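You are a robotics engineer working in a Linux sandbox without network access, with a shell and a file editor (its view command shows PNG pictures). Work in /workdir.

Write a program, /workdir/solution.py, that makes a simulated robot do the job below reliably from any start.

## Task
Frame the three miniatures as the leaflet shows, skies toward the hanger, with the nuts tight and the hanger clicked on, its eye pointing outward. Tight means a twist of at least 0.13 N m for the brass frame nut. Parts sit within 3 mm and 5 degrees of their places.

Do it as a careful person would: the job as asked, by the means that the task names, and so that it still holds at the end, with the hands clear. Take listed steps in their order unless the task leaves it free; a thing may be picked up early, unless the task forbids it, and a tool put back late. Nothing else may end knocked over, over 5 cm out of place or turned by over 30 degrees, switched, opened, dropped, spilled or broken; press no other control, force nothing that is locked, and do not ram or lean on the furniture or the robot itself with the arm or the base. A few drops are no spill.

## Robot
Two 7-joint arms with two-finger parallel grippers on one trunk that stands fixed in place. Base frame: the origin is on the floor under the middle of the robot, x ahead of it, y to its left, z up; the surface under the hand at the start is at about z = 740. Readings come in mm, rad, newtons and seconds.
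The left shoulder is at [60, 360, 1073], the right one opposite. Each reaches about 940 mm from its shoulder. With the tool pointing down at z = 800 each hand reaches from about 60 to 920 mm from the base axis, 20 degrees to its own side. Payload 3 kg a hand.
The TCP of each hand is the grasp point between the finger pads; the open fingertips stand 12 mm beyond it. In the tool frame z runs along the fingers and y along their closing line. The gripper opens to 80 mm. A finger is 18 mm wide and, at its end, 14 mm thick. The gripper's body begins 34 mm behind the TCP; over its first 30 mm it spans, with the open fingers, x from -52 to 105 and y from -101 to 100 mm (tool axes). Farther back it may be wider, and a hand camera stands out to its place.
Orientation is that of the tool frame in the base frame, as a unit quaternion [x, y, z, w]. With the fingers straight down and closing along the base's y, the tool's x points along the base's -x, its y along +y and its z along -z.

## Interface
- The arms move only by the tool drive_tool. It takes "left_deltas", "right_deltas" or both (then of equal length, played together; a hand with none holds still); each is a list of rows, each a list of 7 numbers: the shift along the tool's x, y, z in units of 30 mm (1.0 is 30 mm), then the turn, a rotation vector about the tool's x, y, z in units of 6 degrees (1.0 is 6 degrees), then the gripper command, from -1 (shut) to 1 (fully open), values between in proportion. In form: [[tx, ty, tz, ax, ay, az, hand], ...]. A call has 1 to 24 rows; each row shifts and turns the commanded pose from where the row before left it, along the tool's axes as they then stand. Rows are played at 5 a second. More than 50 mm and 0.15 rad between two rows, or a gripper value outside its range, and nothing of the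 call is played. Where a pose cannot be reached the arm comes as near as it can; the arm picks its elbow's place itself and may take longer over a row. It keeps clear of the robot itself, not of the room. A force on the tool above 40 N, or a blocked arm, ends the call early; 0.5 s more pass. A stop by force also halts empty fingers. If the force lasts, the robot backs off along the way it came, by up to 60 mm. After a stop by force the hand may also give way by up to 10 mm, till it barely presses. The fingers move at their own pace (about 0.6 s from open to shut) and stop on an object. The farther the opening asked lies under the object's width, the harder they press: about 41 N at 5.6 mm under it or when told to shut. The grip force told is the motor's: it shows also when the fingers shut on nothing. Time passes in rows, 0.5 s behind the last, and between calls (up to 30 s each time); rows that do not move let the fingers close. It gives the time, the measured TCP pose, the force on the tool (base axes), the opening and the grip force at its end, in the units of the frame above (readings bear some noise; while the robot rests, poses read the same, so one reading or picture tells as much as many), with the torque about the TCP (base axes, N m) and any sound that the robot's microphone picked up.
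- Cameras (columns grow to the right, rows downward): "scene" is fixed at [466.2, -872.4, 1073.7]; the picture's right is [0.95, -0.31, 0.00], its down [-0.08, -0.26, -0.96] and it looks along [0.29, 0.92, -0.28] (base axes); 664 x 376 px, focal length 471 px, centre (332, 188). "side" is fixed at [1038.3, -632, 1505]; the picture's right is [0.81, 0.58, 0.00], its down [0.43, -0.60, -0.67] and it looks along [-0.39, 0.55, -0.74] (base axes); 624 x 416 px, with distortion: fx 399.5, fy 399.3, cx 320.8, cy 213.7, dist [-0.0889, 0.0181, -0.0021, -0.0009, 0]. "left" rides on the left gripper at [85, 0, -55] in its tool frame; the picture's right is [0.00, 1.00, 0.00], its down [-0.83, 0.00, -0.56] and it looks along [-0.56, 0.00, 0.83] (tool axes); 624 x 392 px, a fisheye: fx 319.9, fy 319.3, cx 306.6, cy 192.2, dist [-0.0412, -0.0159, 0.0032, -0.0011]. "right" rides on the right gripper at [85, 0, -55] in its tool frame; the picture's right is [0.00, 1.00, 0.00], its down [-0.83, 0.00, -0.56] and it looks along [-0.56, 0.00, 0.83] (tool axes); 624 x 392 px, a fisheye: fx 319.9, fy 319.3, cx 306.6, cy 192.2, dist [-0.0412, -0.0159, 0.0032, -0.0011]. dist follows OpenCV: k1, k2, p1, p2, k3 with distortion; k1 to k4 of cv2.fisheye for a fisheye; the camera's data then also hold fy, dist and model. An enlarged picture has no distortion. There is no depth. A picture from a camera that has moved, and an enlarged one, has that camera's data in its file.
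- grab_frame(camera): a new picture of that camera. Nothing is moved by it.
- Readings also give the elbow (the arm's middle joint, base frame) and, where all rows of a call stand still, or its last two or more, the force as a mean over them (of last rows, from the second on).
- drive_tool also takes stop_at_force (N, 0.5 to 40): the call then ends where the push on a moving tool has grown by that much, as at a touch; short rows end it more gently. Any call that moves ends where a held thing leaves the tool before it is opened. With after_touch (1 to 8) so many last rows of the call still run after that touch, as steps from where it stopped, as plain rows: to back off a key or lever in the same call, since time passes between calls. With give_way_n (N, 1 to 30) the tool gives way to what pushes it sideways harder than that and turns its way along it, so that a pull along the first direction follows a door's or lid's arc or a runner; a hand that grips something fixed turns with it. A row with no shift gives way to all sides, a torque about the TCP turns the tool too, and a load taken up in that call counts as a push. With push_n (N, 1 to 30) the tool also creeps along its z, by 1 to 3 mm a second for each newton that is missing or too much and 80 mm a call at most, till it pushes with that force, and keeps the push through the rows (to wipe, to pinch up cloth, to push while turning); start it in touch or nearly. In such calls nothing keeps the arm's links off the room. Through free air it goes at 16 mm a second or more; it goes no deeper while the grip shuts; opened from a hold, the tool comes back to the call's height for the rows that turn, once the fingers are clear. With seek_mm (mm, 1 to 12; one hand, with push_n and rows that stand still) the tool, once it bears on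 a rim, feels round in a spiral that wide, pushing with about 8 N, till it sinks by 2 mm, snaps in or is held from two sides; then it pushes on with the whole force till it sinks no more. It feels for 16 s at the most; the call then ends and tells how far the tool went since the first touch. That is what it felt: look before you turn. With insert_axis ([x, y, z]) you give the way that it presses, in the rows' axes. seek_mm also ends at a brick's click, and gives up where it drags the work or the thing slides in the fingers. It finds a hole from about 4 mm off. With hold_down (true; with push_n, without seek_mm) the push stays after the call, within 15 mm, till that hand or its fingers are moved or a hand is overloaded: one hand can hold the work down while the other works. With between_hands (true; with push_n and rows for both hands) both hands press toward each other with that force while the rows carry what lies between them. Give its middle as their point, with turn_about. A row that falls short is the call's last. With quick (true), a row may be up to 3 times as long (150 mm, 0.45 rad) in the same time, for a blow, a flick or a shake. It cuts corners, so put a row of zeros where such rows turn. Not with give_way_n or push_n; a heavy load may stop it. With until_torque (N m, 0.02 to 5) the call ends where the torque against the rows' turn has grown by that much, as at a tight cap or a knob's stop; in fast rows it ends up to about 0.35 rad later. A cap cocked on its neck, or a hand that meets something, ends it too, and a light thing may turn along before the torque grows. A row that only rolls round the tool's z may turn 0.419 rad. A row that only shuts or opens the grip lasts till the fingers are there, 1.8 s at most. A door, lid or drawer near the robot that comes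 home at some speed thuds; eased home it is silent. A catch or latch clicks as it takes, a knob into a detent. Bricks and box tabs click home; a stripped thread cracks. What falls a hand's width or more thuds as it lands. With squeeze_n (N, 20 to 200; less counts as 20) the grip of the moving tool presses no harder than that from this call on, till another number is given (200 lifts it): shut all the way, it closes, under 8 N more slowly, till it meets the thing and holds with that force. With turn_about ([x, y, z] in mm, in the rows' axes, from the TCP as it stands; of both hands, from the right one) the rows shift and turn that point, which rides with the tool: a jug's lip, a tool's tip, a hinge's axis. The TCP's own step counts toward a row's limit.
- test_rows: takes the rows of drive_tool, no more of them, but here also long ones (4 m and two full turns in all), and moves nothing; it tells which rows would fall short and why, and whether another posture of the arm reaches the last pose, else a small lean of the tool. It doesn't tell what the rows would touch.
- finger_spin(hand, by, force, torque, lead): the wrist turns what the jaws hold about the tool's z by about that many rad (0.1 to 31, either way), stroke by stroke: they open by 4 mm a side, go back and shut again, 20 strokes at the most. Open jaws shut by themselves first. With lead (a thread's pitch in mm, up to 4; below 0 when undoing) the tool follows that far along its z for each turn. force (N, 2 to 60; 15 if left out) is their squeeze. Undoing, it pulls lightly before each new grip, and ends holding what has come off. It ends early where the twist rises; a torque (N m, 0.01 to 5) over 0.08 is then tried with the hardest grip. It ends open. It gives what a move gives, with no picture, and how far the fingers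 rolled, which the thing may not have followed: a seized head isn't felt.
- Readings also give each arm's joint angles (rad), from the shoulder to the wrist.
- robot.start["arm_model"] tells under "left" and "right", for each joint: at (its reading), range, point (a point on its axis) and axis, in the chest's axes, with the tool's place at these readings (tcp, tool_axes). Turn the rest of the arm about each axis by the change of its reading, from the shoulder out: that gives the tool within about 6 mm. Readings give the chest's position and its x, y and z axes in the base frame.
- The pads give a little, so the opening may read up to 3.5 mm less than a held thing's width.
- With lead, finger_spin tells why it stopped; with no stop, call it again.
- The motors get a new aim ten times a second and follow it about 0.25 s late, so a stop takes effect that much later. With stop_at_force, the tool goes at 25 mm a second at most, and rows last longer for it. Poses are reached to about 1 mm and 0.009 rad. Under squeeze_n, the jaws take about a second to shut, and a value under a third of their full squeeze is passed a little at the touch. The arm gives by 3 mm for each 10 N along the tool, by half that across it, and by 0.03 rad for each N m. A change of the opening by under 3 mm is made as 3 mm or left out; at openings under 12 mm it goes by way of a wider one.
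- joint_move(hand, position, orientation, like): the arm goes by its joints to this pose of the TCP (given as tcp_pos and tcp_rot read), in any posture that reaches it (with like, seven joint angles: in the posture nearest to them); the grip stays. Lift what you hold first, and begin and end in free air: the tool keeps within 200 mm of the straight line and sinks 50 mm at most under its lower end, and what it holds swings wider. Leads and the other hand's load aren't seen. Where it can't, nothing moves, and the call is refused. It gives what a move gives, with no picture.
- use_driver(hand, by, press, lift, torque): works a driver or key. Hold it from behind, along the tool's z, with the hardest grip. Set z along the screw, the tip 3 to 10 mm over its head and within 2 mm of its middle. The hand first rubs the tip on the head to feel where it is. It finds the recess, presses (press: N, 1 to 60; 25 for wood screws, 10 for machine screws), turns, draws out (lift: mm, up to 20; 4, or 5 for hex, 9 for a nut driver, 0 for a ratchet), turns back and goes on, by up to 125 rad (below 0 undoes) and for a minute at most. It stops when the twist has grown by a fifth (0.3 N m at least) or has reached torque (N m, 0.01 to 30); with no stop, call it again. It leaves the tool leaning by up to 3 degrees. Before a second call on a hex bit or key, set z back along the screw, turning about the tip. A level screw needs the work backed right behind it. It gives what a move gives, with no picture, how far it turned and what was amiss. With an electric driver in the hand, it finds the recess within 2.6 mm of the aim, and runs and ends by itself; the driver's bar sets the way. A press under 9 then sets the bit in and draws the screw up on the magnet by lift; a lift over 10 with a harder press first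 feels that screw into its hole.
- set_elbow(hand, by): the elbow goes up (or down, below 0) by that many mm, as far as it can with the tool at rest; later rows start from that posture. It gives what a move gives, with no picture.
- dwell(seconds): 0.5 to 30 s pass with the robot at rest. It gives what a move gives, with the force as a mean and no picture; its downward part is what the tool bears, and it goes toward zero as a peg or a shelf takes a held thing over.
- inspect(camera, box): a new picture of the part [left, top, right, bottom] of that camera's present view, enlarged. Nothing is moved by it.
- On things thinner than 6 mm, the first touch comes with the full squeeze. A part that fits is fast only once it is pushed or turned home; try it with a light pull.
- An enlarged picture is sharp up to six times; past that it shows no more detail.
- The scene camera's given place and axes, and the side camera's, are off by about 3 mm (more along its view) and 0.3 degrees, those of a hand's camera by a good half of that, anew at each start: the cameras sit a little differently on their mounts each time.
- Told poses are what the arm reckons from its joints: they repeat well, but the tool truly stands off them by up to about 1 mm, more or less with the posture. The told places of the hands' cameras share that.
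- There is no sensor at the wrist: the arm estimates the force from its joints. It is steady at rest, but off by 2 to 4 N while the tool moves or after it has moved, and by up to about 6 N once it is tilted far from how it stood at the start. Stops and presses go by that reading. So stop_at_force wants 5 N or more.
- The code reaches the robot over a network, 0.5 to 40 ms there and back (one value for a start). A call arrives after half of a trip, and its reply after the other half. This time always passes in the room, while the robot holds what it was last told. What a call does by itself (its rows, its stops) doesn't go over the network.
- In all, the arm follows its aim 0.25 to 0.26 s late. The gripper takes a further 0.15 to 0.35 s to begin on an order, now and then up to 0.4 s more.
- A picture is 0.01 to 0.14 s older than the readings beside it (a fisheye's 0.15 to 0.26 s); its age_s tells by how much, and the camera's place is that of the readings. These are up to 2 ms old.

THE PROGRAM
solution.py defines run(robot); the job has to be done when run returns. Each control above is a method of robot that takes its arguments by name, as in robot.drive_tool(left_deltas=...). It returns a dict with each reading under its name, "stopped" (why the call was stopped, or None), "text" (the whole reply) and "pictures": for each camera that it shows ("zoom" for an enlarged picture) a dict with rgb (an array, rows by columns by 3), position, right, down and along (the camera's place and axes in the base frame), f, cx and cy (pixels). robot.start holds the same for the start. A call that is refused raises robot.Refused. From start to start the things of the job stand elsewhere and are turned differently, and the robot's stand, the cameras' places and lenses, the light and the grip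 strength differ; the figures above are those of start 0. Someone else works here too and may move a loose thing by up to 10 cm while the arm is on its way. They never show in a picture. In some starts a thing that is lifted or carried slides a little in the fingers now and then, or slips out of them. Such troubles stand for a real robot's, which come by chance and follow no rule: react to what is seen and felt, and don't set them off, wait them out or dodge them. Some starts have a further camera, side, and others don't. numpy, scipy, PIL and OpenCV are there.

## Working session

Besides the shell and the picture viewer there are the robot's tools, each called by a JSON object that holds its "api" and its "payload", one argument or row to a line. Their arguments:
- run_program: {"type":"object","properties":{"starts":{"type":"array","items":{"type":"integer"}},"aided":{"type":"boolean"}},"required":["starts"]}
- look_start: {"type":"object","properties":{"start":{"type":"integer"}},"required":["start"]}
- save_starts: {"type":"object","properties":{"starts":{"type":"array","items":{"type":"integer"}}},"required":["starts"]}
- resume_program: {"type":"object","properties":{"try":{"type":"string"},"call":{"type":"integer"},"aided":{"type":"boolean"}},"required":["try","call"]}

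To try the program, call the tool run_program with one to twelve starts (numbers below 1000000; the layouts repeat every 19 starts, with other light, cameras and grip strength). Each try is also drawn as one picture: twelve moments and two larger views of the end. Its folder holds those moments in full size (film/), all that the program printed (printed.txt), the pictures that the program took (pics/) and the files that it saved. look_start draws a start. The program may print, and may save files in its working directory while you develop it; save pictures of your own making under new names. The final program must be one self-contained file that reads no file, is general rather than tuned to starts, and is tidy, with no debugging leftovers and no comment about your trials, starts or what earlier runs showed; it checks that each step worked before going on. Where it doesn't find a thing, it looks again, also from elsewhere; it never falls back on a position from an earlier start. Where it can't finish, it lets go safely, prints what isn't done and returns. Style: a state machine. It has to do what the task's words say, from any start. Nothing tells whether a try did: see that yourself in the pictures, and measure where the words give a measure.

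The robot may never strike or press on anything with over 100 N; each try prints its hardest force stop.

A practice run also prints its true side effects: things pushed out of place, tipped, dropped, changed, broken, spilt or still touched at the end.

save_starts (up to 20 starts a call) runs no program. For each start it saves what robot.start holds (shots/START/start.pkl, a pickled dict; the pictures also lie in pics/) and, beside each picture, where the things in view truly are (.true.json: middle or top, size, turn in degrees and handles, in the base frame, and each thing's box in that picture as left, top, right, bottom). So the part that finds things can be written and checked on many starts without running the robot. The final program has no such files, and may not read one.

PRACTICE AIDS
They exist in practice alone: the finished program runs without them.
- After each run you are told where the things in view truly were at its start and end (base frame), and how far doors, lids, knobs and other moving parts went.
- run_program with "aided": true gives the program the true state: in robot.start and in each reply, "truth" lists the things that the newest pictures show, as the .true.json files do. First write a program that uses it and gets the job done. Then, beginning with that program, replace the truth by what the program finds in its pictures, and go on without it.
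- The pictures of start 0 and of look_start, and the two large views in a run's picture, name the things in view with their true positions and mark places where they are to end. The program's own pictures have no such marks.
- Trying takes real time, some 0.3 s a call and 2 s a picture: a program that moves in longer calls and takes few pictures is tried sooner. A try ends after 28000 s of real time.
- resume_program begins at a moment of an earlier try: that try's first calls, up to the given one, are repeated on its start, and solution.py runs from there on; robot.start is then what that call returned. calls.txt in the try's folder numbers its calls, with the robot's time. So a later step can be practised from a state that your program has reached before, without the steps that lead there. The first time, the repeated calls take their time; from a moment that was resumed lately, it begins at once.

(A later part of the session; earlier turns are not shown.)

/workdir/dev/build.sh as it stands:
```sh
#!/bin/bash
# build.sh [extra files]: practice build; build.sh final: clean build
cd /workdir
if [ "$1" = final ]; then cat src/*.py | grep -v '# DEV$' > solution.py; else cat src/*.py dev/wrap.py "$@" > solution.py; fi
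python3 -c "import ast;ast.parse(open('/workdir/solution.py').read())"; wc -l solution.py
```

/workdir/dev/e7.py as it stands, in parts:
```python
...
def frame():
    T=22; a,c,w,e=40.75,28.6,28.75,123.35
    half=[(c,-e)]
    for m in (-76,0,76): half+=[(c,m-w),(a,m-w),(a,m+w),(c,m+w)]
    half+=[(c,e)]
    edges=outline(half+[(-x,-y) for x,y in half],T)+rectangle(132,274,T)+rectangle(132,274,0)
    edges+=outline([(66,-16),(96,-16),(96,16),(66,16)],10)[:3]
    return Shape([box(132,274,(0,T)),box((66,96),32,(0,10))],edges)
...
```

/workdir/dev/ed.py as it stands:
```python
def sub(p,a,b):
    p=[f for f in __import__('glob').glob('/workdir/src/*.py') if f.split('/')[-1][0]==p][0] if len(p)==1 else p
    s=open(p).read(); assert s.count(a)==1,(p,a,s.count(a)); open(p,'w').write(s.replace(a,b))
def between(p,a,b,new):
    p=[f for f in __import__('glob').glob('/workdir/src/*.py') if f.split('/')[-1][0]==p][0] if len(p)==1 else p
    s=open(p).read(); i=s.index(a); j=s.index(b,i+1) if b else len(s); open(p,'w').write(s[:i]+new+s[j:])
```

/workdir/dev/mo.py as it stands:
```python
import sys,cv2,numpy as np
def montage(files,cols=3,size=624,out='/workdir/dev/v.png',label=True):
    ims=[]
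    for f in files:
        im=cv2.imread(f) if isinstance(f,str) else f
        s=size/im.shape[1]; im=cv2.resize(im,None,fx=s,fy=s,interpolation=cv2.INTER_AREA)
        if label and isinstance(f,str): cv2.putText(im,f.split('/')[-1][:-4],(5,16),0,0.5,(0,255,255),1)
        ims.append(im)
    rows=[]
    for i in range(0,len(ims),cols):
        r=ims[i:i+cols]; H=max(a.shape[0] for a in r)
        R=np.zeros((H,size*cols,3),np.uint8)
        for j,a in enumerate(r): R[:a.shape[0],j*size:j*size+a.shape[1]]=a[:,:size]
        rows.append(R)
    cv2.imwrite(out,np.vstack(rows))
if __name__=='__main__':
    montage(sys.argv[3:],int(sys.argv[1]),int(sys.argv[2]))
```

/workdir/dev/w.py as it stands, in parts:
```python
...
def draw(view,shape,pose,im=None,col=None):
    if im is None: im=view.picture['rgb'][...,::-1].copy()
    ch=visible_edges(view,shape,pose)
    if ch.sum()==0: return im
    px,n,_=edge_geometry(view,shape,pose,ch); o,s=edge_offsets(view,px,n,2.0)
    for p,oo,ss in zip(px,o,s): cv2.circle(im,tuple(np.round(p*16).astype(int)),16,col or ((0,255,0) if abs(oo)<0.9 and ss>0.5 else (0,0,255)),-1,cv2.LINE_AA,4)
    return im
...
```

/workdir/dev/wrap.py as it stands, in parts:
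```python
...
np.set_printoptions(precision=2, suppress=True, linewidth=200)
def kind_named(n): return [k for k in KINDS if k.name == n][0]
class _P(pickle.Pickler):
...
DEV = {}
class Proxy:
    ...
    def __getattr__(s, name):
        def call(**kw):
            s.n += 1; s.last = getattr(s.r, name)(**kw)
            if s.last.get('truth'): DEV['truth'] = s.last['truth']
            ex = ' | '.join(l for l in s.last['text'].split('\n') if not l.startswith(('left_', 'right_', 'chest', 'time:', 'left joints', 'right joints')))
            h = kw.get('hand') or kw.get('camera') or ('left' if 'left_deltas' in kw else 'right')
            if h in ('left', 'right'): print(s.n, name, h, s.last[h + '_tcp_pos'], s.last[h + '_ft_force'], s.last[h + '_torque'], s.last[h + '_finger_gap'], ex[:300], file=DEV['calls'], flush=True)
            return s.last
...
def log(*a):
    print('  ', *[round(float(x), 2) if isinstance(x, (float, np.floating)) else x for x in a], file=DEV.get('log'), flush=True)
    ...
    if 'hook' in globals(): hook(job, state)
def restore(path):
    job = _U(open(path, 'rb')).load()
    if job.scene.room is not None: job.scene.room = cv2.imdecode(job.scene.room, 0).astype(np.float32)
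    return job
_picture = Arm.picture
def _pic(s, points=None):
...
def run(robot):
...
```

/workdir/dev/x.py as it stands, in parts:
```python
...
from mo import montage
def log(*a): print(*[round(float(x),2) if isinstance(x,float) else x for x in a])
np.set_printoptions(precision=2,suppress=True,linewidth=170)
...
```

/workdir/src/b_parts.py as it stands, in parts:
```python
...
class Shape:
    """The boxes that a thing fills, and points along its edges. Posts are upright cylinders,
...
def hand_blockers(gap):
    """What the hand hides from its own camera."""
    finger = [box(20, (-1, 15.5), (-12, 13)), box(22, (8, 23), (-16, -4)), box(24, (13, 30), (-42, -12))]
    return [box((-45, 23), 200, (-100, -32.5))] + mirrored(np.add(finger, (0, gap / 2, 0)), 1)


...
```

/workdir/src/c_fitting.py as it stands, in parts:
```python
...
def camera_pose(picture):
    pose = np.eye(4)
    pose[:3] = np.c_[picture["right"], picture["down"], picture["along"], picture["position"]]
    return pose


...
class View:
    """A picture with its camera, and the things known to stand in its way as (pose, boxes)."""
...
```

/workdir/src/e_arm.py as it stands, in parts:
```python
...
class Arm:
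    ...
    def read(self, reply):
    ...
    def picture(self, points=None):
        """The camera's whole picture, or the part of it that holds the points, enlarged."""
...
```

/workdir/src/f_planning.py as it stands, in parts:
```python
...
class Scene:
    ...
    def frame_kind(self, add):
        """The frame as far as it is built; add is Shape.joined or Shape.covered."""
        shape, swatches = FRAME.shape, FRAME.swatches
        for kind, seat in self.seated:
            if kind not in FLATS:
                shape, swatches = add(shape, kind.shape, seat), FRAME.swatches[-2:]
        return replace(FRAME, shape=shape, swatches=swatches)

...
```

{"api": "run_program", "payload": {
  "starts": [53,20,21,26],
  "aided": true
}}

```text
start 53: the program crashed; ended at 3 s after 2 calls; force stops 0; side effects: none; picture: runs/009_start53/film.png
truly, at the start (base frame, mm): frame back middle [690.0, 0.0, 763.0], turned -90.0 degrees; pink dawn miniature middle [615.0, 310.0, 754.0], turned -90.0 degrees; cream spacer middle [503.0, 398.0, 754.0], turned -90.0 degrees; clear pane middle [727.0, 398.0, 753.0], turned -90.0 degrees; blue noon miniature middle [615.0, 222.0, 754.0], turned -90.0 degrees; cream spacer middle [504.0, 301.0, 754.0], turned -89.0 degrees; clear pane middle [727.0, 305.0, 753.0], turned -87.0 degrees; orange dusk miniature middle [617.0, 391.0, 754.0], turned -91.0 degrees; cream spacer middle [503.0, 222.0, 754.0], turned -90.0 degrees; clear pane middle [727.0, 222.0, 753.0], turned -90.0 degrees; short frame bar middle [836.0, -262.0, 748.0], turned -86.0 degrees; short frame bar middle [515.0, -442.0, 748.0], turned -77.0 degrees; short frame bar middle [685.0, -309.0, 748.0], turned -90.0 degrees; short frame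 bar middle [790.0, -374.0, 748.0], turned -96.0 degrees; long frame rail middle [467.0, -1.0, 745.0], turned -84.0 degrees; long frame rail middle [560.0, 41.0, 745.0], turned 93.0 degrees
truly, at the end (base frame, mm): frame back middle [690.0, 0.0, 763.0], turned -90.0 degrees; pink dawn miniature middle [615.0, 310.0, 754.0], turned -90.0 degrees; cream spacer middle [503.0, 398.0, 754.0], turned -90.0 degrees; clear pane middle [727.0, 398.0, 753.0], turned -90.0 degrees; blue noon miniature middle [615.0, 222.0, 754.0], turned -90.0 degrees; cream spacer middle [504.0, 301.0, 754.0], turned -89.0 degrees; clear pane middle [727.0, 305.0, 753.0], turned -87.0 degrees; orange dusk miniature middle [617.0, 391.0, 754.0], turned -91.0 degrees; cream spacer middle [503.0, 222.0, 754.0], turned -90.0 degrees; clear pane middle [727.0, 222.0, 753.0], turned -90.0 degrees; short frame bar middle [836.0, -262.0, 748.0], turned -86.0 degrees; short frame bar middle [515.0, -442.0, 748.0], turned -77.0 degrees; short frame bar middle [685.0, -309.0, 748.0], turned -90.0 degrees; short frame bar middle [790.0, -374.0, 748.0], turned -96.0 degrees; long frame rail middle [467.0, -1.0, 745.0], turned -84.0 degrees; long frame rail middle [560.0, 41.0, 745.0], turned 93.0 degrees
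Traceback (most recent call last):
  File "solution.py", line 1450, in run
    job.run()
    ~~~~~~~^^
  File "solution.py", line 1064, in run
    state = state()
  File "solution.py", line 1077, in prepare
    if arm.calibrate():
       ~~~~~~~~~~~~~^^
  File "solution.py", line 814, in calibrate
    view = View(self.picture(moved(self.pose, corners(box(20, 120, (-25, 14))))), self.mount)
                ~~~~~~~~~~~~^^^^^^^^^^^^^^^^^^^^^^^^^^^^^^^^^^^^^^^^^^^^^^^^^^^^
  File "solution.py", line 1436, in _pic
    p = _picture(s, points)
  File "solution.py", line 805, in picture
    return self.robot.inspect(camera=self.name, box=[round(edge) for edge in part])["pictures"]["zoom"]
           ~~~~~~~~~~~~~~~~~~^^^^^^^^^^^^^^^^^^^^^^^^^^^^^^^^^^^^^^^^^^^^^^^^^^^^^^
  File "solution.py", line 1416, in call
    if h in ('left', 'right'): print(s.n, name, h, s.last[h + '_tcp_pos'], s.last[h + '_ft_force'], s.last[h + '_torque'], s.last[h + '_finger_gap'], ex[:300], file=DEV['calls'], flush=True)
                                                   ~~~~~~^^^^^^^^^^^^^^^^
KeyError: 'left_tcp_pos'

start 20: the program crashed; ended at 2 s after 2 calls; force stops 0; side effects: none; picture: runs/009_start20/film.png
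truly, at the start (base frame, mm): frame back middle [617.0, 174.0, 763.0], turned 107.0 degrees; pink dawn miniature middle [515.0, 460.0, 754.0], turned -90.0 degrees; cream spacer middle [400.0, 560.0, 754.0], turned -91.0 degrees; clear pane middle [628.0, 540.0, 753.0], turned -92.0 degrees; blue noon miniature middle [516.0, 384.0, 754.0], turned -95.0 degrees; cream spacer middle [403.0, 460.0, 754.0], turned -90.0 degrees; clear pane middle [627.0, 460.0, 753.0], turned -90.0 degrees; orange dusk miniature middle [515.0, 549.0, 754.0], turned -93.0 degrees; cream spacer middle [406.0, 370.0, 754.0], turned -90.0 degrees; clear pane middle [628.0, 374.0, 753.0], turned -94.0 degrees; short frame bar middle [534.0, -52.0, 748.0], turned -97.0 degrees; short frame bar middle [576.0, -131.0, 748.0], turned 108.0 degrees; short frame bar middle [595.0, -211.0, 748.0], turned 83.0 degrees; short frame bar middle [407.0, -328.0, 748.0], turned -98.0 degrees; long frame rail middle [367.0, 65.0, 745.0], turned -79.0 degrees; long frame rail middle [451.0, 140.0, 745.0], turned -90.0 degrees
truly, at the end (base frame, mm): frame back middle [617.0, 174.0, 763.0], turned 107.0 degrees; pink dawn miniature middle [515.0, 460.0, 754.0], turned -90.0 degrees; cream spacer middle [400.0, 560.0, 754.0], turned -91.0 degrees; clear pane middle [628.0, 540.0, 753.0], turned -92.0 degrees; blue noon miniature middle [516.0, 384.0, 754.0], turned -95.0 degrees; cream spacer middle [403.0, 460.0, 754.0], turned -90.0 degrees; clear pane middle [627.0, 460.0, 753.0], turned -90.0 degrees; orange dusk miniature middle [515.0, 549.0, 754.0], turned -93.0 degrees; cream spacer middle [406.0, 370.0, 754.0], turned -90.0 degrees; clear pane middle [628.0, 374.0, 753.0], turned -94.0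 degrees; short frame bar middle [534.0, -52.0, 748.0], turned -97.0 degrees; short frame bar middle [576.0, -131.0, 748.0], turned 108.0 degrees; short frame bar middle [595.0, -211.0, 748.0], turned 83.0 degrees; short frame bar middle [407.0, -328.0, 748.0], turned -98.0 degrees; long frame rail middle [367.0, 65.0, 745.0], turned -79.0 degrees; long frame rail middle [451.0, 140.0, 745.0], turned -90.0 degrees
Traceback (most recent call last):
  File "solution.py", line 1450, in run
    job.run()
    ~~~~~~~^^
  File "solution.py", line 1064, in run
    state = state()
  File "solution.py", line 1077, in prepare
    if arm.calibrate():
       ~~~~~~~~~~~~~^^
  File "solution.py", line 814, in calibrate
    view = View(self.picture(moved(self.pose, corners(box(20, 120, (-25, 14))))), self.mount)
                ~~~~~~~~~~~~^^^^^^^^^^^^^^^^^^^^^^^^^^^^^^^^^^^^^^^^^^^^^^^^^^^^
  File "solution.py", line 1436, in _pic
    p = _picture(s, points)
  File "solution.py", line 805, in picture
    return self.robot.inspect(camera=self.name, box=[round(edge) for edge in part])["pictures"]["zoom"]
           ~~~~~~~~~~~~~~~~~~^^^^^^^^^^^^^^^^^^^^^^^^^^^^^^^^^^^^^^^^^^^^^^^^^^^^^^
  File "solution.py", line 1416, in call
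    if h in ('left', 'right'): print(s.n, name, h, s.last[h + '_tcp_pos'], s.last[h + '_ft_force'], s.last[h + '_torque'], s.last[h + '_finger_gap'], ex[:300], file=DEV['calls'], flush=True)
                                                   ~~~~~~^^^^^^^^^^^^^^^^
KeyError: 'left_tcp_pos'

start 21: the program crashed; ended at 3 s after 2 calls; force stops 0; side effects: none; picture: runs/009_start21/film.png
truly, at the start (base frame, mm): frame back middle [835.0, 120.0, 763.0], turned 99.0 degrees; pink dawn miniature middle [715.0, 460.0, 754.0], turned -90.0 degrees; cream spacer middle [602.0, 534.0, 754.0], turned -91.0 degrees; clear pane middle [824.0, 560.0, 753.0], turned -87.0 degrees; blue noon miniature middle [715.0, 372.0, 754.0], turned -90.0 degrees; cream spacer middle [603.0, 460.0, 754.0], turned -90.0 degrees; clear pane middle [825.0, 480.0, 753.0], turned -86.0 degrees; orange dusk miniature middle [715.0, 548.0, 754.0], turned -90.0 degrees; cream spacer middle [601.0, 374.0, 754.0], turned -90.0 degrees; clear pane middle [826.0, 361.0, 753.0], turned -94.0 degrees; short frame bar middle [775.0, -61.0, 748.0], turned -90.0 degrees; short frame bar middle [797.0, -130.0, 748.0], turned -87.0 degrees; short frame bar middle [686.0, -336.0, 748.0], turned 77.0 degrees; short frame bar middle [848.0, -206.0, 748.0], turned -67.0 degrees; long frame rail middle [562.0, 15.0, 745.0], turned 91.0 degrees; long frame rail middle [636.0, 144.0, 745.0], turned -92.0 degrees
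truly, at the end (base frame, mm): frame back middle [835.0, 120.0, 763.0], turned 99.0 degrees; pink dawn miniature middle [715.0, 460.0, 754.0], turned -90.0 degrees; cream spacer middle [602.0, 534.0, 754.0], turned -91.0 degrees; clear pane middle [824.0, 560.0, 753.0], turned -87.0 degrees; blue noon miniature middle [715.0, 372.0, 754.0], turned -90.0 degrees; cream spacer middle [603.0, 460.0, 754.0], turned -90.0 degrees; clear pane middle [825.0, 480.0, 753.0], turned -86.0 degrees; orange dusk miniature middle [715.0, 548.0, 754.0], turned -90.0 degrees; cream spacer middle [601.0, 374.0, 754.0], turned -90.0 degrees; clear pane middle [826.0, 361.0, 753.0], turned -94.0 degrees; short frame bar middle [775.0, -61.0, 748.0], turned -90.0 degrees; short frame bar middle [797.0, -130.0, 748.0], turned -87.0 degrees; short frame bar middle [686.0, -336.0, 748.0], turned 77.0 degrees; short frame bar middle [848.0, -206.0, 748.0], turned -67.0 degrees; long frame rail middle [562.0, 15.0, 745.0], turned 91.0 degrees; long frame rail middle [636.0, 144.0, 745.0], turned -92.0 degrees
Traceback (most recent call last):
  File "solution.py", line 1450, in run
    job.run()
    ~~~~~~~^^
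  File "solution.py", line 1064, in run
    state = state()
  File "solution.py", line 1077, in prepare
    if arm.calibrate():
       ~~~~~~~~~~~~~^^
  File "solution.py", line 814, in calibrate
    view = View(self.picture(moved(self.pose, corners(box(20, 120, (-25, 14))))), self.mount)
                ~~~~~~~~~~~~^^^^^^^^^^^^^^^^^^^^^^^^^^^^^^^^^^^^^^^^^^^^^^^^^^^^
  File "solution.py", line 1436, in _pic
    p = _picture(s, points)
  File "solution.py", line 805, in picture
    return self.robot.inspect(camera=self.name, box=[round(edge) for edge in part])["pictures"]["zoom"]
           ~~~~~~~~~~~~~~~~~~^^^^^^^^^^^^^^^^^^^^^^^^^^^^^^^^^^^^^^^^^^^^^^^^^^^^^^
  File "solution.py", line 1416, in call
    if h in ('left', 'right'): print(s.n, name, h, s.last[h + '_tcp_pos'], s.last[h + '_ft_force'], s.last[h + '_torque'], s.last[h + '_finger_gap'], ex[:300], file=DEV['calls'], flush=True)
                                                   ~~~~~~^^^^^^^^^^^^^^^^
KeyError: 'left_tcp_pos'

start 26: the program crashed; ended at 3 s after 2 calls; force stops 0; side effects: none; picture: runs/009_start26/film.png
truly, at the start (base frame, mm): frame back middle [790.0, 50.0, 763.0], turned -90.0 degrees; pink dawn miniature middle [715.0, 360.0, 754.0], turned -90.0 degrees; cream spacer middle [606.0, 433.0, 754.0], turned -92.0 degrees; clear pane middle [824.0, 435.0, 753.0], turned -92.0 degrees; blue noon miniature middle [715.0, 272.0, 754.0], turned -90.0 degrees; cream spacer middle [600.0, 347.0, 754.0], turned -93.0 degrees; clear pane middle [829.0, 355.0, 753.0], turned -86.0 degrees; orange dusk miniature middle [715.0, 448.0, 754.0], turned -90.0 degrees; cream spacer middle [604.0, 257.0, 754.0], turned -91.0 degrees; clear pane middle [827.0, 272.0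, 753.0], turned -90.0 degrees; short frame bar middle [813.0, -171.0, 748.0], turned -85.0 degrees; short frame bar middle [627.0, -417.0, 748.0], turned 87.0 degrees; short frame bar middle [912.0, -248.0, 748.0], turned -97.0 degrees; short frame bar middle [889.0, -402.0, 748.0], turned -85.0 degrees; long frame rail middle [586.0, 32.0, 745.0], turned -93.0 degrees; long frame rail middle [647.0, 59.0, 745.0], turned -89.0 degrees
truly, at the end (base frame, mm): frame back middle [790.0, 50.0, 763.0], turned -90.0 degrees; pink dawn miniature middle [715.0, 360.0, 754.0], turned -90.0 degrees; cream spacer middle [606.0, 433.0, 754.0], turned -92.0 degrees; clear pane middle [824.0, 435.0, 753.0], turned -92.0 degrees; blue noon miniature middle [715.0, 272.0, 754.0], turned -90.0 degrees; cream spacer middle [600.0, 347.0, 754.0], turned -93.0 degrees; clear pane middle [829.0, 355.0, 753.0], turned -86.0 degrees; orange dusk miniature middle [715.0, 448.0, 754.0], turned -90.0 degrees; cream spacer middle [604.0, 257.0, 754.0], turned -91.0 degrees; clear pane middle [827.0, 272.0, 753.0], turned -90.0 degrees; short frame bar middle [813.0, -171.0, 748.0], turned -85.0 degrees; short frame bar middle [627.0, -417.0, 748.0], turned 87.0 degrees; short frame bar middle [912.0, -248.0, 748.0], turned -97.0 degrees; short frame bar middle [889.0, -402.0, 748.0], turned -85.0 degrees; long frame rail middle [586.0, 32.0, 745.0], turned -93.0 degrees; long frame rail middle [647.0, 59.0, 745.0], turned -89.0 degrees
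Traceback (most recent call last):
  File "solution.py", line 1450, in run
    job.run()
    ~~~~~~~^^
  File "solution.py", line 1064, in run
    state = state()
  File "solution.py", line 1077, in prepare
    if arm.calibrate():
       ~~~~~~~~~~~~~^^
  File "solution.py", line 814, in calibrate
    view = View(self.picture(moved(self.pose, corners(box(20, 120, (-25, 14))))), self.mount)
                ~~~~~~~~~~~~^^^^^^^^^^^^^^^^^^^^^^^^^^^^^^^^^^^^^^^^^^^^^^^^^^^^
  File "solution.py", line 1436, in _pic
    p = _picture(s, points)
  File "solution.py", line 805, in picture
    return self.robot.inspect(camera=self.name, box=[round(edge) for edge in part])["pictures"]["zoom"]
           ~~~~~~~~~~~~~~~~~~^^^^^^^^^^^^^^^^^^^^^^^^^^^^^^^^^^^^^^^^^^^^^^^^^^^^^^
  File "solution.py", line 1416, in call
    if h in ('left', 'right'): print(s.n, name, h, s.last[h + '_tcp_pos'], s.last[h + '_ft_force'], s.last[h + '_torque'], s.last[h + '_finger_gap'], ex[:300], file=DEV['calls'], flush=True)
                                                   ~~~~~~^^^^^^^^^^^^^^^^
KeyError: 'left_tcp_pos'
```

```bash
cd /workdir && python3 - <<'E'
exec(open('dev/ed.py').read())
sub('dev/wrap.py','''            s.n += 1; s.last = getattr(s.r, name)(**kw)
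            if s.last.get('truth'): DEV['truth'] = s.last['truth']
''','''            s.n += 1; rep = getattr(s.r, name)(**kw)
            if rep.get('truth'): DEV['truth'] = rep['truth']
            if 'left_tcp_pos' not in rep: return rep
            s.last = rep
''')
sub('dev/wrap.py','''    job.run()
    if 'after' in globals(): after(job)''','''    try:
        job.run()
        if 'after' in globals(): after(job)
    except Exception as e:
        traceback.print_exc(file=DEV['log']); print('CRASH', repr(e)[:200])''')
E
dev/build.sh; rm -rf runs/009*
```

```text
1456 solution.py
```

{"api": "run_program", "payload": {
  "starts": [21],
  "aided": true
}}

```text
start 21: the program ran to its end; ended at 1109 s after 593 calls; force stops 1, the hardest at 40 N; side effects: none; picture: runs/010_start21/film.png
truly, at the start (base frame, mm): frame back middle [835.0, 120.0, 763.0], turned 99.0 degrees; pink dawn miniature middle [715.0, 460.0, 754.0], turned -90.0 degrees; cream spacer middle [602.0, 534.0, 754.0], turned -91.0 degrees; clear pane middle [824.0, 560.0, 753.0], turned -87.0 degrees; blue noon miniature middle [715.0, 372.0, 754.0], turned -90.0 degrees; cream spacer middle [603.0, 460.0, 754.0], turned -90.0 degrees; clear pane middle [825.0, 480.0, 753.0], turned -86.0 degrees; orange dusk miniature middle [715.0, 548.0, 754.0], turned -90.0 degrees; cream spacer middle [601.0, 374.0, 754.0], turned -90.0 degrees; clear pane middle [826.0, 361.0, 753.0], turned -94.0 degrees; short frame bar middle [775.0, -61.0, 748.0], turned -90.0 degrees; short frame bar middle [797.0, -130.0, 748.0], turned -87.0 degrees; short frame bar middle [686.0, -336.0, 748.0], turned 77.0 degrees; short frame bar middle [848.0, -206.0, 748.0], turned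 -67.0 degrees; long frame rail middle [562.0, 15.0, 745.0], turned 91.0 degrees; long frame rail middle [636.0, 144.0, 745.0], turned -92.0 degrees
truly, at the end (base frame, mm): frame back middle [693.0, 119.0, 763.0], turned 103.0 degrees; pink dawn miniature middle [726.0, 48.0, 754.0], turned 103.0 degrees; cream spacer middle [725.0, 49.0, 759.0], turned -77.0 degrees; clear pane middle [725.0, 48.0, 762.0], turned -77.0 degrees; blue noon miniature middle [708.0, 122.0, 754.0], turned 103.0 degrees; cream spacer middle [708.0, 122.0, 759.0], turned -77.0 degrees; clear pane middle [708.0, 122.0, 762.0], turned -77.0 degrees; orange dusk miniature middle [691.0, 197.0, 754.0], turned 103.0 degrees; cream spacer middle [691.0, 196.0, 759.0], turned -77.0 degrees; clear pane middle [691.0, 196.0, 762.0], turned -77.0 degrees; short frame bar middle [683.0, 234.0, 764.0], turned 103.0 degrees; short frame bar middle [734.0, 12.0, 764.0], turned -77.0 degrees; short frame bar middle [700.0, 160.0, 764.0], turned 103.0 degrees; short frame bar middle [716.0, 86.0, 764.0], turned 103.0 degrees; long frame rail middle [757.0, 134.0, 769.0], turned 103.0 degrees; long frame rail middle [659.0, 112.0, 769.0], turned -77.0 degrees
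Setback: the left arm fell short of its goal (stopped in row 2 (left hand): the force on the tool passed its limit at 40 N (the readings are from after the stop); the commanded pose is now the measured one).
Setback: the right arm fell short of its goal (out of reach).
Setback: the right arm fell short of its goal (out of reach).
Setback: the right arm fell short of its goal (out of reach).
Setback: the right arm fell short of its goal (out of reach).
Setback: the right arm fell short of its goal (out of reach).
Setback: the right arm fell short of its goal (out of reach).
Setback: the right arm fell short of its goal (out of reach).
Setback: the right arm fell short of its goal (out of reach).
Setback: the right arm fell short of its goal (out of reach).
Could not park: the right arm fell short of its goal (out of reach).
Not done: nut, nut, nut, nut, hanger
```

```bash
cd /workdir && cat > dev/lg.sh <<'E'
#!/bin/bash
# lg.sh run from to : compact log
awk -v a=${2:-0} -v b=${3:-9999} '/^[0-9]/{n=$1; if(n>=a&&n<=b) printf "\n%s %s%s", $1,$2,$3; next} n>=a&&n<=b{gsub(/ +/," "); gsub(/\[ /,"["); gsub(/ \]/,"]"); printf " |%s", substr($0,1,'${4:-170}')}' /workdir/runs/$1/log.txt | grep '|'
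E
chmod +x dev/lg.sh; dev/lg.sh 010_start21 0 125; echo; grep -E "check |insert |SETB" runs/010_start21/log.txt | grep -v "^[0-9]" | cut -c1-110 | head -42
```

```text
0 prepare[0] | calibrate left 0.97 [-2.39 -1.18 0.88] [-0.11 -0.08 0.05] | calibrate right 0.99 [-1.2 0.82 0.22] [0.03 -0.07 0.07]
4 survey[0] | survey 0.78 ('fram', 852, 122, 745, -170, 0.78) ('rail', 563, 16, 739, 91, 1.12) ('rail', 639, 142, 740, 88, 1.11) ('bar', 688, -335, 737, 167, 1.07) ('bar', 777, -61, 7
22 plan[0] | pick left frame [842.15 252.39 772.24] 9.66 0.0 707.81 0.8
22 look[0] | frame 0.91 [0.78 -0.88 -1.56] [851.26 122.77 743.27] [0.11 0.41] -170.44 [0.07 0.08 0.13 0.07 0.11 0.04]
24 grasp[0] | settle 1 [0.43 -0.27 0.29] -0.15 | grasp 25.5 [0.63 -0.27 -0.21] 
28 draw_frame[0] | frame 0.86 [-2.79 0.76 -0.1] [829.53 121.88 743.2] [0.11 0.43] -169.3 [0.07 0.08 0.12 0.07 0.11 0.04]
33 plan[0] | pick left nut [705.75 78.25 756.33] -75.0 0.0 626.32 0.8
33 look[0] | examine nut 0.86 [0.05 -0.82 1.93] [705.81 77.43 742.86] 0.38
35 grasp[0] | settle 1 [0.38 -0.19 0.12] 0.21 | grasp 33 [0.38 -0.29 0.12] 
40 set_down[0] | set_down [572. 184. 740.] 0.78
45 plan[0] | pick left frame [816.93 252.05 770.45] 10.7 0.44 681.89 0.8
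45 look[0] | frame 0.85 [0.24 0.13 -0.64] [829.32 121.7 742.55] [0.08 0.44] -169.35 [0.07 0.08 0.13 0.07 0.11 0.05]
47 grasp[0] | settle 0 [-0.14 0.03 0.24] 0.13 | grasp 25.5 [-0.44 -0.17 -0.16] 
50 draw_frame[0] | frame 0.84 [-2.17 0.67 0.55] [776.87 121.44 743.12] [0.11 0.41] -168.5 [0.07 0.08 0.13 0.07 0.1 0.04]
55 plan[0] | pick left pink miniature [716.63 459.59 769.16] 0.17 8.0 611.66 0.8
55 look[0] | examine pink miniature 0.99 [0.19 1.17 -2.44] [715.67 460.76 753.03] 0.36
57 grasp[0] | settle 0 [-0.08 -0.37 0.03] 0.11 | grasp 68.0 [0.22 -0.27 -0.57] 
61 align[0] | held 0.95 [0.35 0.23 -0.4] [-0.09 -0.36 0.06] | frame 0.86 [0.82 -0.32 -1.96] [776.02 121.59 741.16] [0.4 0.99] -168.4 [0.06 0.06 0.18 0.09 0.1 0.04]
64 insert[0] | settle 3 [0.06 -0.1 -0.57] -0.3 | insert pink miniature [0.36 -0.7 1.33] 9.51 687.76 stopped in row 4 (le
72 check[0] | frame 0.78 [-0.25 -0.24 2.41] [776.17 121.89 743.57] [-0.13 0.2] -168.52 [0.06 0.04 0.13 0.07 0.06 0.03] | check pink miniature 0.98 [0.19 0.77 -0.63] [0.25 -0.23 -0.03] 0.34
74 plan[1] | pick left blue miniature [716.18 371.5 766.67] 0.13 0.0 576.92 0.8
74 look[1] | examine blue miniature 0.97 [-0.44 1.48 -0.72] [715.73 372.99 753.05] 0.29
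78 grasp[1] | settle 1 [-0.29 0.01 -0.06] 0.03 | grasp 68.0 [-0.59 0.01 -0.56] 
83 align[1] | held 0.96 [0.12 0.52 -0.34] [-0.1 -0.23 0.] | frame 0.74 [-0.32 0.13 -0.37] [776.51 121.83 743.2] [-0.07 0.01] -168.55 [0.05 0.09 0.08 0.05 0.07 0.04]
86 insert[1] | settle 3 [-0.26 -0.24 0.22] 0.11 | insert blue miniature [0.44 -0.34 -0.28] 0.36 674.04 stopped in row 16 (l
93 check[1] | frame 0.78 [0.22 0.31 -0.01] [776.35 121.47 743.19] [-0.07 0.12] -168.53 [0.05 0.07 0.08 0.06 0.07 0.04] | check blue miniature 0.93 [-0.06 0.19 -0.54] [0.22 0.27 -0.02] 0.55
95 plan[2] | pick left orange miniature [714.69 546.99 768.82] -0.12 0.0 600.76 0.8
95 look[2] | examine orange miniature 0.95 [0.91 1.92 -2.6] [715.6 548.91 753.32] 0.22
98 grasp[2] | settle 1 [0.11 -0.2 -0.28] 0.01 | grasp 68.0 [-0.19 -0.2 -0.68] 
105 align[2] | held 0.94 [-0.15 0.5 -0.14] [-0.23 -0.06 -0.15] | frame 0.77 [-0.08 -0.39 -0.26] [776.36 121.88 742.93] [0.29 0.48] -168.51 [0.07 0.05 0.1 0.07 0.1 0.04]
108 insert[2] | settle 4 [-0.24 -0.2 -0.3] 0.28 | insert orange miniature [-0.14 -0.1 0.9] 0.69 637.54 stopped in row 16 (l
116 check[2] | frame 0.85 [-0.17 0.42 0.24] [776.61 121.5 743.17] [0.16 0.02] -168.41 [0.06 0.04 0.11 0.06 0.06 0.03] | check orange miniature 0.85 [-0.85 -0.6 -0.5] [-0.36 0.05 0.47] 0.35
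118 plan[3] | pick left spacer [602.82 373.25 765.82] 0.4 0.0 465.9 0.8
118 look[3] | examine spacer 0.9 [-0.7 0.99 -0.6] [602.11 374.24 752.63] 0.36
121 grasp[3] | settle 1 [-0.33 -0.12 -0.18] 0.14 | grasp 68.0 [-0.13 -0.12 -0.38] 

   insert pink miniature [ 0.36 -0.7   1.33] 9.51 687.76 stopped in row 4 (le
   check pink miniature 0.98 [ 0.19  0.77 -0.63] [ 0.25 -0.23 -0.03] 0.34
   insert blue miniature [ 0.44 -0.34 -0.28] 0.36 674.04 stopped in row 16 (l
   check blue miniature 0.93 [-0.06  0.19 -0.54] [ 0.22  0.27 -0.02] 0.55
   insert orange miniature [-0.14 -0.1   0.9 ] 0.69 637.54 stopped in row 16 (l
   check orange miniature 0.85 [-0.85 -0.6  -0.5 ] [-0.36  0.05  0.47] 0.35
   insert spacer [ 0.36 -0.19  5.69] 0.43 639.63 stopped in row 7 (le
   insert spacer [ 0.49 -0.19 -0.17] 0.42 639.78 
   check spacer 0.78 [-0.21  0.26  0.06] [ 0.03  0.   -0.1 ] 0.25
   insert spacer [ 0.5  -0.18  0.48] 0.3 674.07 stopped in row 2 (le
   check spacer 0.76 [-0.67  0.11  0.14] [-0.02 -0.58 -0.16] 0.17
   insert spacer [ 0.32 -0.53  5.32] 8.0 691.65 stopped in row 8 (le
   insert spacer [-0.37  0.45 -0.32] 7.98 691.68 
   check spacer 0.76 [ 0.52 -0.21  0.05] [-0.07 -0.22 -0.06] 0.65
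   insert pane [ 0.69 -0.35  0.96] 0.42 638.83 stopped in row 7 (le
   check pane 0.93 [-1.55  0.25 -1.98] [-0.06 -0.57 -0.11] 0.17
   insert pane [ 0.14  0.53 -2.55] 1.0 668.41 
   check pane 0.95 [ 1.01 -0.63  1.32] [ 0.28  0.9  -0.18] 0.55
   insert pane [-0.1  -0.46 -0.48] 7.8 691.75 
   check pane 0.96 [-3.04 -0.4  -2.46] [-0.15 -0.61 -0.02] 0.2
   insert bar [ 0.5  -0.13  5.13] 16.07 694.5 stopped in row 9 (ri
   insert bar [ 0.22 -0.18  2.25] 16.12 694.4 stopped in row 13 (r
   insert bar [0.38 0.11 5.37] 16.08 694.47 stopped in row 8 (ri
   insert bar [0.72 0.07 1.92] 16.2 694.15 stopped in row 11 (r
   insert bar [0.26 0.96 1.81] 16.14 694.49 stopped in row 13 (r
   insert bar [ 0.34 -0.39  2.01] 16.19 694.16 stopped in row 13 (r
   insert bar [0.08 0.17 1.49] 0.4 623.66 stopped in row 3 (le
   check bar 0.95 [-1.24 -0.22 -2.09] [-0.24  0.76  0.05] 0.67
   insert bar [ 0.17 -0.17  1.62] 15.9 694.04 stopped in row 13 (r
   check bar 0.87 [-0.25  0.08 -0.5 ] [ 0.56 -0.27  0.15] 0.65
   insert bar [ 0.44  0.11 -0.46] 0.41 655.25 stopped in row 2 (le
   check bar 0.8 [ 0.3  -0.09 -0.2 ] [-0.67  0.21 -0.01] 0.71
   insert bar [ 1.09 -0.17 -0.31] 1.24 688.58 
   check bar 0.89 [-0.78  0.28 -0.22] [ 0.14 -0.2  -0.13] 0.69
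   insert rail [ 0.85 -0.01  0.67] 0.25 628.31 stopped in row 3 (le
   check rail 0.93 [ 1.17 -0.05 -1.07] [ 0.03  0.15 -0.04] 0.5
   insert rail [ 0.52 -0.13  4.09] 0.58 648.8 stopped in row 23 (l
   insert rail [ 0.77 -0.11  4.07] 0.69 648.29 stopped in row 20 (l
   insert rail [-0.33  0.73  4.04] 0.74 648.03 stopped in row 20 (l
   insert rail [ 0.48 -0.64  3.6 ] 0.8 647.74 stopped in row 23 (l
   insert rail [1.53 0.32 3.75] 0.77 647.88 stopped in row 21 (l
   insert rail [-0.26  0.59  3.99] 0.76 647.78 stopped in row 20 (l
```

```bash
cd /workdir && dev/lg.sh 010_start21 415 9999 130 | grep -v -e " plan\[" -e " grasp\[" | cut -c1-330 | awk 'NR<12 || NR>22' | head -40; grep -n "passed its limit" -B3 -A12 runs/010_start21/log_calls.txt | cut -c1-150
```

```text
415 look[12] | examine bar 0.78 [1.18 0.52 -0.32] [599.48 -167.44 739.68] 2.13
424 align[12] | held 0.85 [-0.59 0.46 1.1] [0.46 -0.04 -0.02] | frame 0.97 [0.01 -0.11 -0.06] [776.15 122.63 742.93] [0.23 0.54] -168.63 [0.06 0.06 0.11 0.05 0.08 0.03]
427 insert[12] | settle 2 [0.09 -0.07 0.39] -0.12 | insert bar [1.09 -0.17 -0.31] 1.24 688.58 
435 check[12] | frame 0.93 [0.14 0.14 -0.22] [776.04 122.47 742.71] [0.22 0.61] -168.64 [0.06 0.05 0.11 0.06 0.08 0.03] | check bar 0.89 [-0.78 0.28 -0.22] [0.14 -0.2 -0.13] 0.69
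437 look[13] | examine rail 0.96 [1.49 1.47 1.01] [637.74 143.59 741.23] 1.51
444 align[13] | held 0.89 [0.86 -0.41 0.05] [0.01 0.08 -0.01] | frame 0.98 [0.2 0.11 0.58] [775.86 122.33 743.29] [0.24 0.32] -168.63 [0.05 0.1 0.11 0.11 0.14 0.05]
446 insert[13] | settle 3 [-0.15 0.09 -0.53] 0.09 | insert rail [0.85 -0.01 0.67] 0.25 628.31 stopped in row 3 (le
455 check[13] | frame 0.92 [-0.21 0.28 0.43] [776.12 122.09 743.72] [0.08 0.12] -168.52 [0.13 0.19 0.27 0.17 0.22 0.09] | check rail 0.93 [1.17 -0.05 -1.07] [0.03 0.15 -0.04] 0.5
457 look[14] | frame 0.89 [0.19 0.21 -0.04] [775.97 121.85 743.68] [0.18 0.1] -168.55 [0.08 0.13 0.17 0.1 0.22 0.05]
464 draw_frame[14] | frame 0.88 [-2.3 -0.66 -0.35] [706.6 122.26 743.33] [0.24 0.15] -165.8 [0.08 0.11 0.16 0.09 0.2 0.05]
469 look[14] | examine rail 0.95 [-0.91 -0.71 1.41] [563.48 15. 740.86] 0.26
522 insert[14] | settle 1 [-0.09 0.06 -0.61] -0.06 | insert rail [-0.26 0.59 3.99] 0.76 647.78 stopped in row 20 (l
526 set_down[14] | set_down [572. -54. 740.] 1.3
533 look[14] | examine rail 0.96 [-0.2 0.24 0.78] [572.74 -54.01 740.78] 0.46
540 align[14] | held 0.97 [1.76 -0.09 0.41] [-0.01 0.33 -0.07] | frame 0.94 [0.06 0.14 0.2] [706.27 122.53 743.46] [-0.17 0.45] -165.57 [0.12 0.16 0.21 0.24 0.18 0.12]
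542 insert[14] | settle 3 [-0.09 0.05 0.28] 0.04 | insert rail [0.41 -0.25 2.88] 0.78 648.43 stopped in row 21 (l
548 align[14] | held 0.98 [-0.26 -0.25 -0.17] [-0.03 0.04 -0.12] | frame 0.93 [-0.11 -0.04 -0.13] [706.36 122.59 743.33] [-0.28 0.58] -165.5 [0.12 0.16 0.22 0.24 0.19 0.11]
550 insert[14] | settle 2 [0.19 -0.17 0.03] -0.16 | insert rail [0.99 0.13 -0.47] 0.94 648.07 stopped in row 23 (l
556 check[14] | frame 0.96 [1.48 0.77 -0.95] [707.47 121.43 742.39] [0.58 0.26] -165.58 [0.24 0.08 0.46 0.39 0.2 0.04] | check rail 0.97 [0.03 -0. -0.08] [-0.02 -0.03 -0.] 0.45
558 look[15] | examine nut 0.83 [0.33 -0.64 0.52] [572.58 183.22 740.52] 0.52
563 survey[15] | SETBACK the right arm fell short of its goal (out of reach)
575 recover[15] | SETBACK the right arm fell short of its goal (out of reach)
577 recover[15] | SETBACK the right arm fell short of its goal (out of reach)
579 recover[15] | SETBACK the right arm fell short of its goal (out of reach)
581 recover[15] | SETBACK the right arm fell short of its goal (out of reach)
583 recover[15] | SETBACK the right arm fell short of its goal (out of reach)
585 recover[15] | SETBACK the right arm fell short of its goal (out of reach)
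587 recover[15] | SETBACK the right arm fell short of its goal (out of reach)
589 recover[15] | SETBACK the right arm fell short of its goal (out of reach)
476-556 drive_tool left [755.8, 134.3, 809.1] [-0.2, -0.2, -1.3] [0.13, -0.03, 0.04] 35.3 
477-557 drive_tool left [755.6, 135.6, 905.9] [-2.6, 0.0, -1.4] [0.08, -0.35, 0.14] 79.8 
478-559 drive_tool left [572.3, 184.7, 793.2] [0.8, -0.9, -0.5] [0.18, -0.01, 0.16] 79.8 
479:561 drive_tool left [574.0, 184.6, 785.1] [0.3, -0.6, -0.7] [0.1, -0.14, 0.07] 47.9 stops so far: 1, the hardest at 40 N | stopped in row 2 (left 
480-562 drive_tool left [574.0, 184.7, 785.1] [0.1, -0.3, -0.4] [0.04, -0.15, 0.14] 27.6 stops so far: 1, the hardest at 40 N
481-563 drive_tool left [574.2, 184.9, 814.5] [0.3, 0.3, -0.7] [-0.08, -0.09, 0.18] 27.6 stops so far: 1, the hardest at 40 N
482-564 drive_tool left [481.0, 291.2, 1029.9] [-1.0, -1.4, -2.4] [0.22, -0.29, -0.02] 27.6 stops so far: 1, the hardest at 40 N
483-566 drive_tool left [710.3, 290.0, 1029.3] [-2.6, -1.7, -1.6] [0.05, -0.37, -0.01] 27.6 stops so far: 1, the hardest at 40 N
484-568 drive_tool left [711.5, 550.0, 1028.9] [-1.1, -0.7, -1.3] [0.0, -0.07, 0.05] 27.6 stops so far: 1, the hardest at 40 N
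485-570 drive_tool left [481.7, 550.4, 1029.6] [-1.5, 0.4, -2.7] [-0.09, -0.13, 0.26] 27.6 stops so far: 1, the hardest at 40 N
486-572 drive_tool left [421.9, 530.9, 1000.2] [0.0, -0.5, -1.2] [-0.04, -0.17, 0.1] 27.6 stops so far: 1, the hardest at 40 N
487-573 drive_tool right [479.6, 30.7, 1029.7] [1.3, 0.3, 0.8] [0.07, 0.26, -0.03] 31.1 stops so far: 1, the hardest at 40 N
488-575 drive_tool right [685.8, 29.7, 1029.3] [2.6, 0.9, -0.1] [0.13, 0.44, -0.08] 31.1 right hand out of reach, approached as far as the arm can: ro
489-576 drive_tool right [685.6, 29.8, 1029.3] [2.6, 0.9, -0.1] [0.12, 0.45, -0.07] 31.1 stops so far: 1, the hardest at 40 N
490-577 drive_tool right [683.3, 29.2, 1036.9] [3.6, 0.3, -1.5] [0.21, 0.48, -0.15] 31.1 right hand out of reach, approached as far as the arm can: ro
491-578 drive_tool right [683.4, 29.1, 1036.9] [3.5, 0.4, -1.5] [0.2, 0.49, -0.15] 31.1 stops so far: 1, the hardest at 40 N
```

```bash
cd /workdir && cat >> dev/x.py <<'E'
_w=open('/workdir/dev/wrap.py').read(); exec(_w[_w.index('def kind_named'):_w.index('def log(')]+_w[_w.index('def restore'):_w.index('_picture =')])
def W(run,n):
    p=pickle.load(open(f'/workdir/runs/{run}/ck/{n:04d}.view','rb')); p['rgb']=cv2.imdecode(p['jpg'],1)
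    return View(p,camera_pose(p)@p['error'],[(p['tool'],hand_blockers(p['gap']))],p['tint'])
def views(run): return sorted(int(f[-9:-5]) for f in glob.glob(f'/workdir/runs/{run}/ck/*.view'))
def states(run):
    S=[l.split()[:2] for l in open(f'/workdir/runs/{run}/log.txt') if l[0].isdigit()]; vs=views(run)
    return [(int(n),s,[v for v in vs if int(n)<v<=int(m)],f'{int(m):04d}_{t}') for (n,s),(m,t) in zip(S,S[1:])]
def JOB(run,n,s=None): return restore(f'/workdir/runs/{run}/ck/{n:04d}_{s}.pkl' if s else f'/workdir/runs/{run}/ck/{n}.pkl')
def raw(v): return v.picture['rgb'][...,::-1].copy()
E
cat > dev/t.py <<'E'
exec(open('/workdir/dev/x.py').read())
r='010_start21'; S=[s for s in states(r) if s[1]=='align']; ims=[]
print([s[0] for s in S])
for n,s,vs,nx in [S[i] for i in (0,9,12,17,22,23)]:
    j=JOB(r,nx); v=W(r,vs[0]); H=v.picture['tool']@j.arm.load.pose; im=draw(v,j.arm.load.kind.shape,H)
    v.blockers.append((H,np.add(j.arm.load.kind.shape.solids,[[-1],[1]]))); ims.append(draw(v,j.scene.frame_kind(Shape.covered).shape,j.scene.frame.pose,im))
montage(ims,3,624)
E
python3 dev/t.py
```

```text
[61, 83, 105, 126, 133, 150, 174, 182, 200, 222, 244, 265, 277, 282, 290, 296, 303, 329, 356, 387, 424, 444, 477, 486, 493, 505, 512, 520, 540, 548]
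```

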